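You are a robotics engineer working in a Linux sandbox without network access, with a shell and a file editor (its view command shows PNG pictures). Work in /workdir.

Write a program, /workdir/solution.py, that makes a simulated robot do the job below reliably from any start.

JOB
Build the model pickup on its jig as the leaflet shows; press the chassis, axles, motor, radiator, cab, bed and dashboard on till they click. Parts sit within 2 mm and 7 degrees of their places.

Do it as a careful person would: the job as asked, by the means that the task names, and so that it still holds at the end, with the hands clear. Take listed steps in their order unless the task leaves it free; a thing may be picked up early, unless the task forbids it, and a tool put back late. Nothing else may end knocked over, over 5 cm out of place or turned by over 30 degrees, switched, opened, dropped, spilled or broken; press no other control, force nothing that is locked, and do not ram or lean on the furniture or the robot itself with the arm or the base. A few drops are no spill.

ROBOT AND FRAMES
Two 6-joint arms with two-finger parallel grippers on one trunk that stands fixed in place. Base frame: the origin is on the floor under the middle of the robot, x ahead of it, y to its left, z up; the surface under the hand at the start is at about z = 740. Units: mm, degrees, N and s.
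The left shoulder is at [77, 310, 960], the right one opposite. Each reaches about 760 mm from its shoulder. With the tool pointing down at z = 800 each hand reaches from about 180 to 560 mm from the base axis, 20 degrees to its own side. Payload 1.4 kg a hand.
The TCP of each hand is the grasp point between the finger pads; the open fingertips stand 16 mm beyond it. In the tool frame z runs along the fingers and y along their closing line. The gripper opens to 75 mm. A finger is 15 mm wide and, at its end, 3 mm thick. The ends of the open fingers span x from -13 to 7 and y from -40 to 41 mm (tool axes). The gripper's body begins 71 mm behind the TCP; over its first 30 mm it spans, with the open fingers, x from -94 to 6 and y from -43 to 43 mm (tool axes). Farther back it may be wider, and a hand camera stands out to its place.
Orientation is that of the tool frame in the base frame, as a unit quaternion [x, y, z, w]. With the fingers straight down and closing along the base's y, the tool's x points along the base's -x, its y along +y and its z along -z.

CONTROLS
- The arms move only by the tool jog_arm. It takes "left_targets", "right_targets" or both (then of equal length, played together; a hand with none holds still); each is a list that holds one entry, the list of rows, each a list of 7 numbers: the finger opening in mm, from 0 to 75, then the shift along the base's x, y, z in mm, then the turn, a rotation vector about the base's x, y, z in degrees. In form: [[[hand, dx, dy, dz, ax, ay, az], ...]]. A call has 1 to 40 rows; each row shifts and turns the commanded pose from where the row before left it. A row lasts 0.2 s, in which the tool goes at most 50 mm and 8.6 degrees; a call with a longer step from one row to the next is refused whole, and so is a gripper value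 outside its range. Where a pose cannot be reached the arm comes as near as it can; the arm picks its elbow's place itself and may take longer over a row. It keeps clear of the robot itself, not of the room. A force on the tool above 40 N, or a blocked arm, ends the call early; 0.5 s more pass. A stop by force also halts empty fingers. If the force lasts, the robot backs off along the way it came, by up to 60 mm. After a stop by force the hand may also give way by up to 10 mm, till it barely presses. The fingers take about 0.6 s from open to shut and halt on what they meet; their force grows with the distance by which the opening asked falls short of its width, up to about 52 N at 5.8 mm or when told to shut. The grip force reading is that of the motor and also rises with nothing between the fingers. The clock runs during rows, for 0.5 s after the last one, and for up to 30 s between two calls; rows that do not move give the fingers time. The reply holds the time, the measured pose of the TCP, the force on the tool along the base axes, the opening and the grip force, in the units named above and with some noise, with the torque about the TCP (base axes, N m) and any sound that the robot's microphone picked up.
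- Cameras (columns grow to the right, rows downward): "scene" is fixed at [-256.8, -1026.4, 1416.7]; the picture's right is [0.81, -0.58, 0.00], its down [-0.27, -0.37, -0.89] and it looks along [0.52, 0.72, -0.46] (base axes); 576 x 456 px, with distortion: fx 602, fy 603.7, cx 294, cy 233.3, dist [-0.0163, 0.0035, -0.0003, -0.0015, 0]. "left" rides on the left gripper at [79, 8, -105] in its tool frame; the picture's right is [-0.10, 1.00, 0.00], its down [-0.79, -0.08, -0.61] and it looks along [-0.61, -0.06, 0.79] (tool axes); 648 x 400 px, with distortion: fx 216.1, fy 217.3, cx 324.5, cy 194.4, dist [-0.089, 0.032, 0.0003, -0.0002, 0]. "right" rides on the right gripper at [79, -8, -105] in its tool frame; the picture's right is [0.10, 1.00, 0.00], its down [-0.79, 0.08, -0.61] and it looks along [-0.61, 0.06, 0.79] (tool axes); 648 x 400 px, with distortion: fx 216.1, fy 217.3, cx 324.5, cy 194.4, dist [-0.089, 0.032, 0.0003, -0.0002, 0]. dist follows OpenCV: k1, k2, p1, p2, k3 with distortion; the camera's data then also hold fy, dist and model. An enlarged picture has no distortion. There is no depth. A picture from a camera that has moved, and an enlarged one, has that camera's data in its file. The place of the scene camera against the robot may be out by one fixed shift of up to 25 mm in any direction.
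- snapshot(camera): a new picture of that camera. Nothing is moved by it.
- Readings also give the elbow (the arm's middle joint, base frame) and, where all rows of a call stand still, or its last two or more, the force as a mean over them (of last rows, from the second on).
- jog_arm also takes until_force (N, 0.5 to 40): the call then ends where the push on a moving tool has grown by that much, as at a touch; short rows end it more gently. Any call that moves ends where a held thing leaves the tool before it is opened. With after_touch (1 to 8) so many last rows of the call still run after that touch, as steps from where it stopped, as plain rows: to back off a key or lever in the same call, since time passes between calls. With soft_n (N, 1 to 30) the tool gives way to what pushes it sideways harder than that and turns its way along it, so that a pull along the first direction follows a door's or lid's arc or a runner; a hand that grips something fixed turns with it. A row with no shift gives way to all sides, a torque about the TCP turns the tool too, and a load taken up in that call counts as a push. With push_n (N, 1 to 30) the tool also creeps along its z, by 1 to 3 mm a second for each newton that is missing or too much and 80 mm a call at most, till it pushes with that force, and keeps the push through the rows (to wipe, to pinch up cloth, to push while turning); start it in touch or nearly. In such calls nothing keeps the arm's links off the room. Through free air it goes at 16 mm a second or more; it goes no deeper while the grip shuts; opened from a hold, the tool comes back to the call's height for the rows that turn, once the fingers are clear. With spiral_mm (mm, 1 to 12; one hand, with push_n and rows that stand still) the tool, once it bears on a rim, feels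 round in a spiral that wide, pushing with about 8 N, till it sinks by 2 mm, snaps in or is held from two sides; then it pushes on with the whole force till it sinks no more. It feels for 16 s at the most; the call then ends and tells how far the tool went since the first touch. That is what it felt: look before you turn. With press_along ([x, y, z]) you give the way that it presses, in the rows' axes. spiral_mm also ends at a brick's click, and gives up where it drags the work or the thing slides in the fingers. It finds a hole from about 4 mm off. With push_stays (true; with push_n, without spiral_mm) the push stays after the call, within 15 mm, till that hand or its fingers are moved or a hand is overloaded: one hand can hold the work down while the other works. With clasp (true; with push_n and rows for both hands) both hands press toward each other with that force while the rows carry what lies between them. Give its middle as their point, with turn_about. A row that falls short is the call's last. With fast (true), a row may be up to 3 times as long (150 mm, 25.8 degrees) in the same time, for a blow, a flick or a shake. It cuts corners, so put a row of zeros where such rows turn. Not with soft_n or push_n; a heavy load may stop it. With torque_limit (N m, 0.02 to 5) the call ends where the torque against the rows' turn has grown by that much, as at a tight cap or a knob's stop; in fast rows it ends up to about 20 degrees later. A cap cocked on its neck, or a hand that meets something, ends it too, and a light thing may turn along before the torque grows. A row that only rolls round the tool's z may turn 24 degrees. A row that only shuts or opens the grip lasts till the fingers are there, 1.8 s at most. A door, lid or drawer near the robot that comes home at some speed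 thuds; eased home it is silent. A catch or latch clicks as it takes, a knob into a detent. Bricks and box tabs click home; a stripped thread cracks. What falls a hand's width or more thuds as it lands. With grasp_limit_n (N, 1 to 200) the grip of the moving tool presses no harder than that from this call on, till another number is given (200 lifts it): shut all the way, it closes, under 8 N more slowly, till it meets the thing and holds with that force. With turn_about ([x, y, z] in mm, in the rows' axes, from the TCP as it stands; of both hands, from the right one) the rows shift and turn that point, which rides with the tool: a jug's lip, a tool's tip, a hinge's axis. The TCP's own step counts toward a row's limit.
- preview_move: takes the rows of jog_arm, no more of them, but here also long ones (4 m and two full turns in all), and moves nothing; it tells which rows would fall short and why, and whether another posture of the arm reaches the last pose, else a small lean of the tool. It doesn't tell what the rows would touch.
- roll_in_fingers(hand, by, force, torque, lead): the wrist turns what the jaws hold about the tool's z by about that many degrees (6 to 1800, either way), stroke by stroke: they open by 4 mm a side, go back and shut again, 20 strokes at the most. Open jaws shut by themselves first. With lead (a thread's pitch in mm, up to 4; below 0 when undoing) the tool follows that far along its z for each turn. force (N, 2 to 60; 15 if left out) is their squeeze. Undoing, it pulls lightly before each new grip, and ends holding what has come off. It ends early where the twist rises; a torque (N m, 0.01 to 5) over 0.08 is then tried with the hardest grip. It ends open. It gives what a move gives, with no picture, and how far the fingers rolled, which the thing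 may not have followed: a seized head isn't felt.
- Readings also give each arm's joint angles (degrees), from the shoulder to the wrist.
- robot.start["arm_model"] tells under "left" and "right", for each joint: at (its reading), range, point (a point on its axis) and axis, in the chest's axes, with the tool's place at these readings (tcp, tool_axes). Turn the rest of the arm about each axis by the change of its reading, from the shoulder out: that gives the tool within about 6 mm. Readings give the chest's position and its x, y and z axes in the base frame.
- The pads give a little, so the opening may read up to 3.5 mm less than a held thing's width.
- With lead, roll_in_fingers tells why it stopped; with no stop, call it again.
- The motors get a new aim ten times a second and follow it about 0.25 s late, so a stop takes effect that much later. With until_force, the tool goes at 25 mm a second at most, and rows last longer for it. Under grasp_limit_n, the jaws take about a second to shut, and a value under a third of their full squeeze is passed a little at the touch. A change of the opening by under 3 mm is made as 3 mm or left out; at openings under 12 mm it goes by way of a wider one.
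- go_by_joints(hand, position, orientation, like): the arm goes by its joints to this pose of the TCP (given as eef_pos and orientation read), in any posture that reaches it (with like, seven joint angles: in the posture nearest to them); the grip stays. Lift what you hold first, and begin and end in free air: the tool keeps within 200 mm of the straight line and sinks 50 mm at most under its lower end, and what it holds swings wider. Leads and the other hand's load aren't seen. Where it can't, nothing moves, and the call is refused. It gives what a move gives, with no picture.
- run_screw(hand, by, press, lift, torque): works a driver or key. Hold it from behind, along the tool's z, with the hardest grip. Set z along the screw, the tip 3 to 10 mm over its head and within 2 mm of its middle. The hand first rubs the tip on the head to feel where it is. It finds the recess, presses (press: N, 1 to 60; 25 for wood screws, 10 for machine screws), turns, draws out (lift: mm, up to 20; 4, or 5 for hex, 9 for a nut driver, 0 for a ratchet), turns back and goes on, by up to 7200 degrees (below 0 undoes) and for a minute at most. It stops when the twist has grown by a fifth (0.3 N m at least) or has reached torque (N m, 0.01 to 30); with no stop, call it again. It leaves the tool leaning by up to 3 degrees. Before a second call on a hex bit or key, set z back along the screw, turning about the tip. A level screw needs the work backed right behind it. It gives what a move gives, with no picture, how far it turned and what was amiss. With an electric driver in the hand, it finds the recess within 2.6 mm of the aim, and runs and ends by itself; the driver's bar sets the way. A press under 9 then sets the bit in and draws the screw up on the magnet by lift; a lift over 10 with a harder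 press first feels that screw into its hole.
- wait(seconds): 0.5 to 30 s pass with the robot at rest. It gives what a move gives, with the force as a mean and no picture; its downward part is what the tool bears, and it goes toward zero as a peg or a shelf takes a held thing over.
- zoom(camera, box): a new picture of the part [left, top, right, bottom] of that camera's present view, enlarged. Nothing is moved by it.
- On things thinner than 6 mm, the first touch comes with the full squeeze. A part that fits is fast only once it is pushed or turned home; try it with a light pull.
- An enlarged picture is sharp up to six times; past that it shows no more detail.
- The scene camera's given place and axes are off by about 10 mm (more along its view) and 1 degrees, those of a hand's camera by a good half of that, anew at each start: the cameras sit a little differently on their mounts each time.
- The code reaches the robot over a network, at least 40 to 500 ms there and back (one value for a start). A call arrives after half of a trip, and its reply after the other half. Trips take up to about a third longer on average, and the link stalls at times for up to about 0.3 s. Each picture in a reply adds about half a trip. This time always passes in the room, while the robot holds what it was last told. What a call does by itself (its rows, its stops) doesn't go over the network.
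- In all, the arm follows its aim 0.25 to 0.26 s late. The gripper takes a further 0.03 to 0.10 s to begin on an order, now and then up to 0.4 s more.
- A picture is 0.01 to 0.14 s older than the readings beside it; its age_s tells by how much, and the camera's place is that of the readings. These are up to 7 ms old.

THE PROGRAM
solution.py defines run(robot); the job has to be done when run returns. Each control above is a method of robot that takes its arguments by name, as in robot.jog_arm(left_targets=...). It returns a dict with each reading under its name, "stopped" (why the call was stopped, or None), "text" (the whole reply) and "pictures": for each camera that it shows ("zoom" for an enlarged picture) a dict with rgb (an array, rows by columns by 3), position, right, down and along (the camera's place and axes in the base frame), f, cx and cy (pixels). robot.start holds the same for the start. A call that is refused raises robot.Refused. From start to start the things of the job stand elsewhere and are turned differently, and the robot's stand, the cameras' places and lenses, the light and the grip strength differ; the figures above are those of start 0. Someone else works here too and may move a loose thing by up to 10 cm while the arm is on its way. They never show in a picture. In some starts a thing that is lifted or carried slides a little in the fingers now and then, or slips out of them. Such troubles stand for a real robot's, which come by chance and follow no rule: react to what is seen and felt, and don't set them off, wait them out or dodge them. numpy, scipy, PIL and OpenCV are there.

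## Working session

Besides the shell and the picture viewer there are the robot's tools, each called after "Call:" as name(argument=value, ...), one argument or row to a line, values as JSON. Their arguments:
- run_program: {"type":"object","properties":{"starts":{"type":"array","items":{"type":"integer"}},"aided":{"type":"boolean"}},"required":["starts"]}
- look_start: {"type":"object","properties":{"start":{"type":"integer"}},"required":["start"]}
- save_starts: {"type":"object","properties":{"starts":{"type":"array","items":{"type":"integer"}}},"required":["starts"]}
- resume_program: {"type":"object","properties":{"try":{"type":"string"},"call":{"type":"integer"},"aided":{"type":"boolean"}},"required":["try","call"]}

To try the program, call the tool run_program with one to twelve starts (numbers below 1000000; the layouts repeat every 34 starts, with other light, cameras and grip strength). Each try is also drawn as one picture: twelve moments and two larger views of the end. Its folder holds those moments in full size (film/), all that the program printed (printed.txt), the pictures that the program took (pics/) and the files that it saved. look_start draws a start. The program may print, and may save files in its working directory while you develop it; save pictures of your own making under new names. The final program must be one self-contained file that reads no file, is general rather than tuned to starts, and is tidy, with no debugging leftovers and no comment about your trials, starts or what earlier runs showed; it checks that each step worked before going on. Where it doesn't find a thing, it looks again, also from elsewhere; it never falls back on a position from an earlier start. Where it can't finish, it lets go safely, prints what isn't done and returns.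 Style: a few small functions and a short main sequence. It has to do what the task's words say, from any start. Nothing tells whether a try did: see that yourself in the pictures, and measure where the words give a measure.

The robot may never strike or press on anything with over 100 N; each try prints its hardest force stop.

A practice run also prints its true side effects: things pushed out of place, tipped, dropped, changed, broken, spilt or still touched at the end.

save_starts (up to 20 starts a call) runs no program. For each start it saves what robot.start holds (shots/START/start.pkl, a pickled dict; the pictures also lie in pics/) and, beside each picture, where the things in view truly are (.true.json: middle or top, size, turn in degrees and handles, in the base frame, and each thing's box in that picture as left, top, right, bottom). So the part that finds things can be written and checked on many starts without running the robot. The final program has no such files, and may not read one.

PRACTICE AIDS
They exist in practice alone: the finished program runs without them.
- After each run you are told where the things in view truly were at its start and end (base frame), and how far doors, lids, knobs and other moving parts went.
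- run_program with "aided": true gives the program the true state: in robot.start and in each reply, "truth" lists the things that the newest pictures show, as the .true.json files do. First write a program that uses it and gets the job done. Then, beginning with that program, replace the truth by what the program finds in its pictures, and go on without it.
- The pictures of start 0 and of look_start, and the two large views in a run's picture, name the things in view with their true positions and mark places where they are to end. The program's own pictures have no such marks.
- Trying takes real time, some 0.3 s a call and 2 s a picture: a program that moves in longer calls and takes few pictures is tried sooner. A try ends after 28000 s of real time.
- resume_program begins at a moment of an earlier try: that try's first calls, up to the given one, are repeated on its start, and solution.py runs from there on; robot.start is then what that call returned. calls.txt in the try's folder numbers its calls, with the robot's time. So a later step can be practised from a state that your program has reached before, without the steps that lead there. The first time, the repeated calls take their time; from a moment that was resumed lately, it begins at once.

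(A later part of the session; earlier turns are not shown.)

```bash
cd /workdir; cat src/09_finding.py src/10_survey.py src/06_fitting.py
```

```text
# ---------------------------------------------------------------- finding things

# Mean and spread of log(red / green), log(blue / green) and log(green), each against the mat's.
PAINTS = np.array([(-0.11, -0.37, -0.7, 0.05, 0.10, 0.55), (-0.11, -0.40, 0.7, 0.05, 0.07, 0.30), (-0.09, -0.33, 0.2, 0.06, 0.16, 0.60),
                   (-0.12, -0.36, 0.4, 0.05, 0.09, 0.55), (1.00, -0.45, -0.7, 0.45, 0.28, 0.70), (0.12, -1.40, 0.0, 0.13, 0.45, 0.80),
                   (0.15, -0.85, 0.1, 0.09, 0.17, 0.65), (0.02, -0.65, 0.2, 0.10, 0.14, 0.80), (-0.5, -0.08, 0.2, 0.15, 0.11, 0.60),
                   (-0.23, -0.30, 0.1, 0.08, 0.13, 0.45)], np.float32)
BACKGROUNDS = np.array([(0, 0, 0, 0.035, 0.07, 0.25), (0.02, 0.06, -0.5, 0.04, 0.08, 0.3), (-0.02, -0.62, 0.6, 0.05, 0.09, 0.3)], np.float32)
EDGE_WAYS = np.r_[spin(2, np.arange(8) * 22.5)[:, :3, 0], [Z]]
CELL, LEVEL = 2, 3
RIMS = (-X, 0, 0), (Y, MAT_HALF_WIDTH, 0), (-Y, MAT_HALF_WIDTH, 0), (-X, TABLE_RIM, -MAT_THICKNESS)


def paint_odds(view, ways, pixels=...):
    """For pixels that look along these ways, and each paint: how much more they look like that paint than like
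    the bare bench (0 to 255); last, how much they look like the bare bench."""
    behind = view.camera[:3, 3] - ways * (view.camera[2, 3] / np.minimum(ways[..., 2:], -1e-3))
    red, green, blue = np.moveaxis(np.log(cv2.GaussianBlur(view.rgb, (0, 0), 0.7)[pixels].astype(np.float32) + 4) - view.mat, -1, 0)
    hues = red - green, blue - green, green
    *paints, lit, shaded, wood = (np.exp(-0.5 * sum(((hue - mean) / spread) ** 2 for hue, mean, spread in zip(hues, row, row[3:])))
                                  for row in np.r_[PAINTS, BACKGROUNDS])
    bare = 3 * (lit + shaded + wood * ~on_mat(behind, -4))
    return 255 * np.stack([paint / (paint + bare * (k != WOOD) + 0.05) for k, paint in enumerate(paints)] + [bare / (bare + 0.1)], -1)


def clues(view):
    """The paints' odds and the strength of edges along each of the edge ways, as planes of a picture, all
    weighed by how well the pixels see the bench; last, that weight."""
    rows, columns = np.indices(view.size[::-1], np.float32)
    rays = unit(np.dstack([(np.dstack([columns, rows]) - view.centre) / view.focal, 1 + 0 * rows])).astype(np.float32)
    down = -rays @ view.camera[2, :3].astype(np.float32)
    weight = np.clip((down - 0.4) / 0.35, 0, 1) * down * np.float32(view.focal[0] / view.camera[2, 3])
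    weight *= cv2.erode(view.shown, np.ones((7, 7)))
    dx, dy = (cv2.Sobel(tones(view), -1, *order, scale=1 / 8) for order in ((1, 0), (0, 1)))
    xx, yy, xy = ((a * b).sum(2) for a, b in ((dx, dx), (dy, dy), (dx, dy)))
    strength, angle = np.sqrt(xx + yy), np.arctan2(2 * xy, xx - yy) / 2
    strength = np.maximum(strength - 0.6 * cv2.blur(strength, (9, 9)) - 0.015, 0)
    across = unit(np.cross(rays, np.dstack([-np.sin(angle), np.cos(angle), 0 * angle])))
    ways = (EDGE_WAYS @ view.camera[:3, :3]).T.astype(np.float32)
    match = np.maximum(1 - (across @ ways) ** 2 / (0.16 * (1.02 - (rays @ ways) ** 2)), 0)
    width = 2 * round(1.2 * view.focal[0] / view.camera[2, 3]) + 1
    edges = cv2.dilate(match * (255 * strength / (strength + 0.04))[..., None], cv2.getStructuringElement(cv2.MORPH_ELLIPSE, (width, width)))
    return np.dstack([paint_odds(view, rays @ view.camera[:3, :3].T), edges, 1 + 0 * rows]) * weight[..., None]


class Space:
    """What the views show, on average, in each cell of the space just over a part of the bench."""

    def __init__(self, views, low, high):
        self.low, size = np.array(low, float), tuple(np.subtract(high, low).astype(int) // CELL)
        self.places = np.dstack(np.meshgrid(*(start + CELL * np.arange(count) for start, count in zip(low, size))))
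        heights = np.arange(-MAT_THICKNESS, 49, LEVEL)
        sums = np.zeros((len(heights), size[1], size[0], len(PAINTS) + len(EDGE_WAYS) + 2), np.float32)
        for view in map(View.straightened, views):
            planes, lens = clues(view), view.lens @ inv(view.camera)[:3]
            for total, z in zip(sums, heights):
                warp = lens @ np.array([[CELL, 0, low[0]], [0, CELL, low[1]], [0, 0, z], [0, 0, 1]])
                total += cv2.warpPerspective(planes, warp, size, flags=cv2.INTER_LINEAR | cv2.WARP_INVERSE_MAP)
        means = np.moveaxis(np.array([(total[..., :-1] / (total[..., -1:] + 0.1)).astype(np.uint8) for total in sums]), -1, 1)
        self.ground, steps = ground(self.places), MAT_THICKNESS // LEVEL
        self.cells = np.ascontiguousarray(np.where(self.ground == 0, means[steps:], means[:-steps]))
        self.seen = (sums[steps, ..., -1] > 0.3) & (self.places[..., 0] > -TABLE_RIM - 12)

    def beside(self, things, margin):
        """The cells that lie by a margin outside of the things' footprints."""
        covered = np.zeros(self.seen.shape, np.uint8)
        for thing in things:
            cv2.fillConvexPoly(covered, np.rint((thing.footprint - self.low) / CELL).astype(np.int32), 1)
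        return cv2.distanceTransform(1 - covered, cv2.DIST_L2, 3) > margin / CELL

    def unexplained(self, things):
        """The cells in or near which there is something other than the things."""
        bare = cv2.erode(self.cells[1:5, len(PAINTS)].min(0), np.ones((3, 3))) > 150
        return self.seen & ~bare & self.beside(things, 4)

    def clutter(self, things):
        """Points of whatever else stands here: no view sees the bare bench through them."""
        solid = (self.cells[1:, len(PAINTS)] < 25) & self.seen & self.beside(things, 12) & (self.places[..., 0] > 5 - TABLE_RIM)
        solid = np.array([cv2.morphologyEx(level.astype(np.uint8), cv2.MORPH_OPEN, np.ones((3, 3))) for level in solid])
        levels = np.cumprod(solid, 0).sum(0)[::2, ::2]
        tops = np.where(levels == len(solid), 90, (levels + 1) * LEVEL) * (levels > 0)
        return np.vstack([np.c_[self.places[::2, ::2][tops > z], np.full((tops > z).sum(), z + 3)] for z in range(0, 90, 6)])

    def match(self, marks, yaws, cells):
        """The mean of the planes at the marks (x, y, z, plane), turned by the yaws and set at the cells."""
        turns, which = np.unique(yaws, return_inverse=True)
        dx, dy, level = np.moveaxis(np.rint(apply(spin(2, turns), marks[:, :3]) / (CELL, CELL, LEVEL)), -1, 0)
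        first = len(PAINTS) + 1
        planes = np.where((marks[:, 3] >= first) & (marks[:, 3] < first + 8),
                          first + np.rint(marks[:, 3] - first + turns[:, None] / 22.5) % 8, marks[:, 3])
        offsets = (np.stack([level, planes, dy, dx], -1) @ self.cells.strides).astype(np.int32)
        total = np.zeros(np.broadcast_shapes(which.shape, cells.shape), np.int16)
        for offset in offsets.T:
            total += self.cells.take(offset[which] + cells, mode="clip")
        return total / np.float32(255 * len(marks))

    def scores(self, kind, rest, wanted):
        """For the wanted cells, how well a kind of thing in one of its rests fits there, and at which yaw."""
        frame, marks = kind.rests[rest][0], pattern(kind, rest)
        alike = np.sum((frame @ kind.turns)[:, 2, :3] @ frame[2, :3] > 0.99)
        yaws = np.linspace(0, 360 / alike, int(np.clip(1.6 * kind.shape.radius, 36, 120) / alike) + 2)[:-1, None]
        cells = np.flatnonzero(wanted).astype(np.int32)[None]
        for every, keep in ((12, 40000), (4, 6000), (1, 6000)):
            on_edges, on_skin, beside = (self.match(some[every // 2::every], yaws, cells) for some in marks)
            score = (on_edges + 0.5 * (on_skin - beside)).ravel()
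            best = np.argpartition(-score, min(keep, len(score) - 1))[:keep]
            yaws, cells = (np.broadcast_to(values, on_edges.shape).ravel()[best] for values in (yaws, cells))
        order = np.argsort(score[best])
        found = np.zeros((2, wanted.size))
        found[:, cells[order]] = score[best][order], yaws[order]
        return found.reshape(2, *wanted.shape)

    def guesses(self, kind, wanted, count):
        """The most likely poses of a kind of thing with its middle over the wanted cells."""
        paint = np.bincount(pattern(kind, 0)[1][:, 3].astype(int)).argmax()
        width = 2 * int(kind.shape.radius / CELL / 2) + 1
        wanted = wanted & (cv2.dilate(self.cells[1:8, paint].max(0), np.ones((width, width))) > 60)
        found = []
        for rest, (frame, _) in enumerate(kind.rests if wanted.any() else ()):
            score, yaw = self.scores(kind, rest, wanted)
            found += [(score[at] + 0.03 * (rest == 0), spin(2, yaw[at], (*self.places[at], self.ground[at])) @ frame)
                      for at in map(tuple, np.argwhere((score > 0.25) & (score >= cv2.dilate(score, np.ones((9, 9))))))]
        return sorted(found, key=lambda guess: -guess[0])[:count]


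def spread_out(rows, weights, count):
    """So many of the rows, drawn evenly by their weights."""
    return rows[np.searchsorted(np.cumsum(weights), (np.arange(count) + 0.5) / count * weights.sum())]


@lru_cache(None)
def pattern(kind, rest):
    """Marks (x, y, z, plane) for a thing at rest as seen from above: on its edges, on its skin, and beside it."""
    shape, frame = kind.shape, kind.rests[rest][0]
    ways = np.r_[[Z], (spin(2, np.arange(15, 360, 60)) @ spin(1, 30))[:, :3, 2]]
    eyes = apply(inv(frame), 1000 * ways)
    edges = np.vstack([shape.seen_edges(eye) for eye in eyes])
    along, places = edges[:, 4:7] @ frame[:3, :3].T, apply(frame, edges[:, :3])
    upright = abs(along[:, 2]) > 0.85
    way = np.where(upright, 8, np.degrees(np.arctan2(along[:, 1], along[:, 0])) / 22.5 % 8 * 0.999)
    weights = edges[:, 3] * np.where(upright, 0.5, abs(along[:, 2]) < 0.45) * (places[:, 2] < 48)
    on_edges = spread_out(np.c_[places, len(PAINTS) + 1 + way], weights, 80)
    skins = [shape.seen_paint(eye, frame[2, :3], 3) for eye in eyes]
    weights = np.concatenate([skin[:, 3:6] @ unit(eye) for skin, eye in zip(skins, eyes)]).clip(0)
    skin = np.vstack(skins)
    places = apply(frame, skin[:, :3])
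    on_skin = spread_out(np.c_[places, skin[:, 7]], weights * (places[:, 2] < 48), 50)
    beside = np.repeat(on_edges[:, :3], 8, 0) + 5 * np.tile(spin(2, np.arange(0, 360, 45))[:, :3, 0], (len(on_edges), 1))
    covered = np.mean([shape.hides(apply(inv(frame), beside - 100 * way), eye) for way, eye in zip(ways, eyes)], 0)
    paint = np.bincount(on_skin[:, 3].astype(int)).argmax()
    return on_edges, on_skin, spread_out(np.c_[beside, np.full(len(beside), paint)], (covered < 0.3) * (1 - covered), 40)


def best_views(views, points, count):
    """The views that together show the points best: sharply, wholly and from different sides."""
    middle = points.mean(0)
    ways = np.array([view.camera[:3, 3] - middle for view in views]).reshape(-1, 3)
    worth = np.array([view.focal[0] * view.inside(view.pixels(points)).mean() ** 3 for view in views]) / norm(ways, axis=1)
    worth = np.sqrt(worth) * np.clip(unit(ways)[:, 2] - 0.2, 0.01, 0.5)
    checked, chosen = np.zeros(len(views), bool), []
    while len(chosen) < count and worth.max(initial=0) > 0.02:
        k = worth.argmax()
        if checked[k]:
            chosen.append(views[k])
            worth *= 1 - np.exp(12 * (unit(ways) @ unit(ways[k]) - 1))
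        else:
            worth[k] *= in_sight(views[k], points, ()).mean() ** 3
            checked[k] = True
    return chosen


def paint_support(shape, frame, views, around):
    """How well the pictures' colours agree with those of the shape, from 0 to 1."""
    total = np.array([0, 1e-6])
    for view in views:
        eye = apply(inv(frame), view.camera[:3, 3])
        skin = shape.seen_paint(eye, frame[2, :3], len(shape.skin) // 400 + 1)
        skin = skin[in_sight(view, apply(frame, skin[:, :3]), around)]
        points, weight = apply(frame, skin[:, :3]), (skin[:, 3:6] * unit(eye - skin[:, :3])).sum(1)
        odds = paint_odds(view, points - view.camera[:3, 3], tuple(np.rint(view.pixels(points)).astype(int).T[::-1]))
        total += weight @ odds[np.arange(len(skin)), skin[:, 7].astype(int)] / 255, weight.sum()
    return total[0] / total[1]


def ways_to_lie(shape, frame):
    """A pose, and the same tipped over the mat's rim or the table's edge if it is near them; each with its doubt."""
    middle, found = apply(frame, shape.middle), []
    corners = apply(frame, shape.outline)
    for outward, rim, height in RIMS:
        beyond = corners @ outward - rim
        if beyond.min() < 4 and middle @ outward - rim > -6:
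            for tilt in (0, 11, 22):
                tipped = stepped(shape, frame, np.r_[0, 0, 0, tilt * np.cross(Z, outward)])
                lowest = (apply(tipped, shape.outline)[:, 2].min() + MAT_THICKNESS) if tilt and not height else 0
                found.append((moved(tipped, -lowest * Z), doubt(2.5, 2.5, 2.5, 5, 5, 6)))
    loose = np.clip(shape.radius / 25, 1.5, 6)
    spread = doubt(loose, loose, 2 if shape is WHEEL.shape else 0.6, *np.minimum((1, 1, 5), np.array((50, 50, 200)) / shape.radius))
    return found or [(frame, spread)]


def examine(kind, guess, views, around, count=4):
    """The thing that fits the views best near a guess, with the quality of its fit."""
    shape, fits = kind.shape, []
    points = Thing(kind, guess).samples
    views = best_views(views, points[points[:, 2] < 120], count)
    for start, spread in ways_to_lie(shape, guess) if views else ():
        frame, _, support = fit(shape, start, views, spread, around)
        fits.append(Thing(kind, frame, np.nan_to_num(support) + 0.3 * (paint_support(shape, frame, views, around) - 0.6)))
    return max(fits, key=lambda thing: thing.quality, default=Thing(kind, guess))


def clash(first, second):
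    """Whether two things cannot both be there."""
    (low, high), (other_low, other_high) = first.heights, second.heights
    if {first.kind, second.kind} == {WHEEL, RACK} or low > other_high or other_low > high:
        return False
    shared = cv2.intersectConvexConvex(first.footprint, second.footprint)[0]
    return shared > 0.25 * min(cv2.contourArea(first.footprint), cv2.contourArea(second.footprint))


def choose(candidates, missing):
    """The candidates that together explain the pictures best, with no more of a kind than are missing."""
    candidates = [thing for thing in candidates if thing.quality > FAIR]
    if not candidates:
        return []
    rows = [[thing.kind is kind for thing in candidates] for kind in missing]
    rows += [[thing in pair for thing in candidates] for pair in itertools.combinations(candidates, 2) if clash(*pair)]
    most = [*missing.values(), *[1] * (len(rows) - len(missing))]
    gains = np.array([thing.evidence for thing in candidates])
    taken = milp(-gains, integrality=1, bounds=(0, 1), constraints=(np.array(rows, float), 0, most)).x
    return [thing for thing, share in zip(candidates, taken) if share > 0.5]


def find_things(space, views, missing, known):
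    """Finds things, so many of each kind as are missing, beside those that are known."""
    candidates, found = [], []
    for _ in range(3):
        there = known + found
        for kind, count in missing.items():
            wanted = space.unexplained([thing for thing in there if (thing.kind, kind) != (RACK, WHEEL)]) if kind.grips else space.seen
            for _, guess in space.guesses(kind, wanted, count + 2):
                candidate = examine(kind, guess, views, [(thing.kind.shape, thing.pose) for thing in there])
                if not any(clash(candidate, thing) for thing in known):
                    candidates.append(candidate)
        found = choose(candidates, missing)
        if sum(thing.quality > 0.57 for thing in found) == sum(missing.values()):
            break
    return found


# ---------------------------------------------------------------- taking stock

FIRST_LOOKS = [((310, 200, 970), 0, -5, 0), ((330, 330, 940), 50, -5, 0), ((300, 120, 930), -50, -5, 15),
               ((380, 200, 920), 0, 15, -20), ((350, 80, 900), 100, 0, 0)]
BENCH_LOW, BENCH_HIGH = np.array([-50, -460]), np.array([430, 440])


def find_leaflet(views):
    """The leaflet, which faces the robot, or None. Its foot tells little of how far to the side it stands."""
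    space = Space(views, (100, -350), (500, 350))
    guesses = [guess for _, guess in space.guesses(LEAFLET, np.ones_like(space.seen), 30) if guess[0, 0] > 0.7][:2]
    found = [examine(LEAFLET, guess @ pose(shift * Y), views, ()) for guess in guesses for shift in range(-60, 61, 20)]
    return max((thing for thing in found if thing.quality > FAIR), key=lambda thing: thing.quality, default=None)


def get_bearings(bench):
    """From high up, lets each arm learn from the mat's grid where it is, and finds the leaflet, which stands
    in the arms' way. Gives the pictures."""
    for arm in bench.arms:
        arm.through([joints_for(arm.side, parked(arm))])
        arm.anchor()
    for shift in ((0, 0, 0), (40, 30, 10), (-30, -40, 30), (-30, 60, 20)):
        views = []
        for arm in bench.arms:
            arm.forget()
            for place, yaw, lean, sideways in FIRST_LOOKS:
                tool = tool_down(np.add(place, shift) * (1, -arm.side, 1), yaw * arm.side, lean, sideways * arm.side)
                arm.through([joints_for(arm.side, tool)])
                views += [view for view in [arm.look()] if view.sure]
            arm.through([joints_for(arm.side, parked(arm))])
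        right, left = (apply(arm.calibration.base, shoulder(arm.side)) - shoulder(arm.side) for arm in bench.arms)
        leaflet = all(len(arm.calibration.sights) > 2 for arm in bench.arms) and norm(right - left) < 15 and find_leaflet(views)
        if leaflet:
            bench.things.append(leaflet)
            return views
    raise Mishap("the mat and the leaflet are not to be seen")


def look_over(bench, low, high, looks, views):
    """Adds so many pictures of a part of the bench with each arm that it concerns, each with two enlargements."""
    spots = np.array([(x, y, 10.0) for x in np.linspace(low[0] + 50, high[0] - 50, 5) for y in np.linspace(low[1] + 60, high[1] - 60, 9)])
    spots, views = spots[room_from(bench.all_of(LEAFLET), spots) > 0], list(views)
    for arm in bench.arms:
        own = spots[spots[:, 1] * arm.side < 50]
        tools = bench.vantages(arm, own[::len(own) // 12 + 1], 270) if len(own) else ()
        for _ in range(looks if len(tools) else 0):
            view = bench.go_and_look(arm, tools[room_below(hand_shape(OPEN).outline, tools) > 90], own, views)
            if view and view.sure:
                views += [view, *(arm.enlarge(view, view.size * [(left, 0), (left + 0.5, 0.5)]) for left in (0, 0.5))]
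    return views


def take_stock(bench, views=()):
    """Looks over the whole bench and finds anew all things that are not yet built in."""
    views = look_over(bench, BENCH_LOW, BENCH_HIGH, 7, views)
    space = Space(views, BENCH_LOW, BENCH_HIGH)
    bench.things = [thing for thing in bench.things if not thing.loose]
    for kinds in ([JIG, RACK], PARTS):
        bench.things += find_things(space, views, bench.missing(kinds), bench.things)
    bench.clutter = space.clutter(bench.things)


def look_around(bench, place):
    """Looks for missing parts about the place where one of them was last."""
    low, high = np.maximum(place[:2] - 180, BENCH_LOW).round(), np.minimum(place[:2] + 180, BENCH_HIGH).round()
    views = look_over(bench, low, high, 4, ())
    space = Space(views, low, high)
    found = find_things(space, views, bench.missing(PARTS), bench.things)
    bench.things += found
    bench.clutter = bench.clutter[room_from(found, bench.clutter) > 12]


# ---------------------------------------------------------------- fitting shapes to pictures

FAIR, POOR = 0.45, 0.4


@lru_cache(8)
def tones(view):
    """The picture on a scale on which an edge is about as strong in a shadow as in the light."""
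    return np.log(cv2.GaussianBlur(view.rgb.astype(np.float32), (0, 0), 0.8) + 25)


def unhidden(points, eye, around):
    """Which world points are not hidden from an eye by the (shape, pose) pairs around."""
    seen = np.ones(len(points), bool)
    for shape, frame in around:
        back, tried = inv(frame), np.flatnonzero(seen)
        seen[tried] = ~shape.hides(apply(back, points[tried]), apply(back, eye))
    return seen


def in_sight(view, points, around):
    seen = view.inside(view.pixels(points), 3)
    seen[seen] = unhidden(points[seen], view.camera[:3, 3], [*around, *view.hand])
    return seen


class Group:
    """Shapes that are fixed to each other, each with its pose in the group; it can be fitted like a shape."""

    def __init__(self, members):
        self.members = members
        self.outline = np.vstack([apply(frame, shape.outline) for shape, frame in members])
        self.middle = (self.outline.min(0) + self.outline.max(0)) / 2
        self.radius = norm(self.outline - self.middle, axis=1).max()

    def seen_edges(self, eye):
        found = []
        for k, (shape, frame) in enumerate(self.members):
            edges = shape.seen_edges(apply(inv(frame), eye))
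            edges = np.c_[apply(frame, edges[:, :3]), edges[:, 3], edges[:, 4:7] @ frame[:3, :3].T]
            found.append(edges[unhidden(edges[:, :3], eye, self.members[:k] + self.members[k + 1:])])
        return np.vstack(found)


def edge_profiles(shape, frame, view, around, reach, step, most):
    """For the shape's edge points in a view: their weights, how a step of its pose moves them across their
    edges, and how clear an edge the picture has at each offset across them (offsets in mm at the shape)."""
    edges = shape.seen_edges(apply(inv(frame), view.camera[:3, 3]))
    edges = edges[view.inside(view.pixels(apply(frame, edges[:, :3])))]
    edges = edges[::len(edges) // most + 1]
    points = apply(frame, edges[:, :3])
    seen = in_sight(view, points, around)
    edges, points = edges[seen], points[seen]
    if len(points) < 3:
        return np.zeros(0), np.zeros((0, 6)), np.zeros((0, 2 * round(reach / step) + 1), np.float32)
    along, ways = edges[:, 4:7] @ frame[:3, :3].T, unit(points - view.camera[:3, 3])
    across = unit(np.cross(along, ways))
    pixels = view.pixels(points)
    per_across, per_along = view.pixels(points + across) - pixels, view.pixels(points + np.cross(ways, across)) - pixels
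    scale = np.median(norm(per_across, axis=1))
    offsets = np.arange(-round(reach / step) - 1, round(reach / step) + 2) * step
    image = tones(view) if step * scale < 1.5 else cv2.GaussianBlur(tones(view), (0, 0), 0.5 * step * scale)
    line = pixels[:, None] + per_across[:, None] * offsets[:, None]
    lanes = [sample(image, line + per_along[:, None] * k * max(0.5, 1.5 / scale)) for k in (-1, 0, 1)]
    slope = norm(sum(lane[:, 2:] - lane[:, :-2] for lane in lanes), axis=2) / 6 * max(1, 1 / (step * scale))
    wobble = norm((lanes[0] - lanes[2])[:, 1:-1], axis=2) / 3
    floor = cv2.blur(slope, (2 * round(max(0.8, 5 / scale) / step) + 1, 1))
    clear = np.maximum(slope - 0.8 * floor - 0.5 * wobble, 0) * view.inside(line[:, 1:-1])
    weight = np.minimum(edges[:, 3], 1.5) * norm(np.cross(along, ways), axis=1)
    lever = points - apply(frame, shape.middle)
    return weight, np.c_[across, np.radians(np.cross(lever, across))], clear / (clear + 0.04)


def gather_profiles(shape, frame, views, around, reach, step, most):
    return map(np.concatenate, zip(*(edge_profiles(shape, frame, view, around, reach, step, most) for view in views)))


def stepped(shape, frame, step):
    """The pose after a step about the shape's middle."""
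    return moved(frame @ pose(shape.middle), step) @ pose(-shape.middle)


def search_edges(shape, frame, views, spread, around):
    """The pose within the spread (a covariance) at which the shape's edges best meet those of the pictures."""
    sigma = np.sqrt(np.diag(spread))
    reach = min(2.5 * np.hypot(sigma[:3].max(), np.radians(sigma[3:].max()) * shape.radius), 12) + 0.5
    step = max(reach / 30, 0.15)
    weight, jacobian, clear = gather_profiles(shape, frame, views, around, reach, step, 500 // len(views) + 60)
    if len(weight) < 10:
        return frame
    rng, root = np.random.default_rng(0), np.linalg.cholesky(spread)
    start = np.arange(len(weight)) * (clear.shape[1] + 2)
    best = np.zeros((1, 6))
    for width, count in ((1, 1500), (0.35, 700), (0.15, 500), (0.06, 400)):
        blurred = cv2.GaussianBlur(cv2.dilate(clear, np.ones((1, 2 * round(width * reach / step / 14) + 1))), (0, 0),
                                   0.5 + width * reach / step / 20, sigmaY=1e-3)
        table = np.pad(blurred - blurred.mean(1, keepdims=True), ((0, 0), (1, 1))).ravel()
        tries = np.r_[best, best[rng.integers(len(best), size=count)] + width * rng.normal(size=(count, 6))]
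        offsets = np.rint((tries @ (jacobian @ root / step).T).clip(-clear.shape[1] // 2, clear.shape[1] // 2 + 1)).astype(int)
        score = table[offsets + start + clear.shape[1] // 2 + 1] @ weight / weight.sum() - 0.002 * (tries ** 2).sum(1)
        best = tries[np.argsort(-score)[:12]]
    return stepped(shape, frame, root @ best[0])


def settle_edges(shape, frame, views, guess, spread, around):
    """Least squares on the nearest edges. Gives the pose, its covariance and the share of the edges that
    were found, which is not a number if too few of them are in sight."""
    scale = max(view.focal[0] / norm(view.camera[:3, 3] - frame[:3, 3]) for view in views)
    step, prior = max(0.1, 0.5 / scale), np.linalg.inv(spread)
    weight, jacobian, clear = gather_profiles(shape, frame, views, around, 14 * step, step, 500)
    if weight.sum() < 25:
        return frame, spread, np.nan
    offsets, change = np.arange(-14, 15) * step, np.zeros(6)
    off_guess = step_to(guess @ pose(shape.middle), frame @ pose(shape.middle))
    for width in np.array([5, 5, 4, 4, 3, 3, 2.5, 2.5, 2.5, 2.5]) * step:
        near = clear ** 2 * np.exp(-0.5 * ((offsets - (jacobian @ change)[:, None]) / width) ** 2)
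        found, trust = near @ offsets / (near.sum(1) + 1e-9), weight * near.max(1) / (4 * step) ** 2
        information = jacobian.T @ (jacobian * trust[:, None]) + prior
        change = np.linalg.solve(information, jacobian.T @ (trust * found) - prior @ off_guess)
    return stepped(shape, frame, change), np.linalg.inv(information), weight @ np.sqrt(near.max(1)) / weight.sum()


def fit(shape, guess, views, spread, around=()):
    frame = search_edges(shape, guess, views, spread, around)
    frame = settle_edges(shape, frame, views, guess, spread, around)[0]
    return settle_edges(shape, frame, views, guess, spread, around)


def doubt(*sigmas):
    return np.diag(np.square(sigmas, dtype=float))
```

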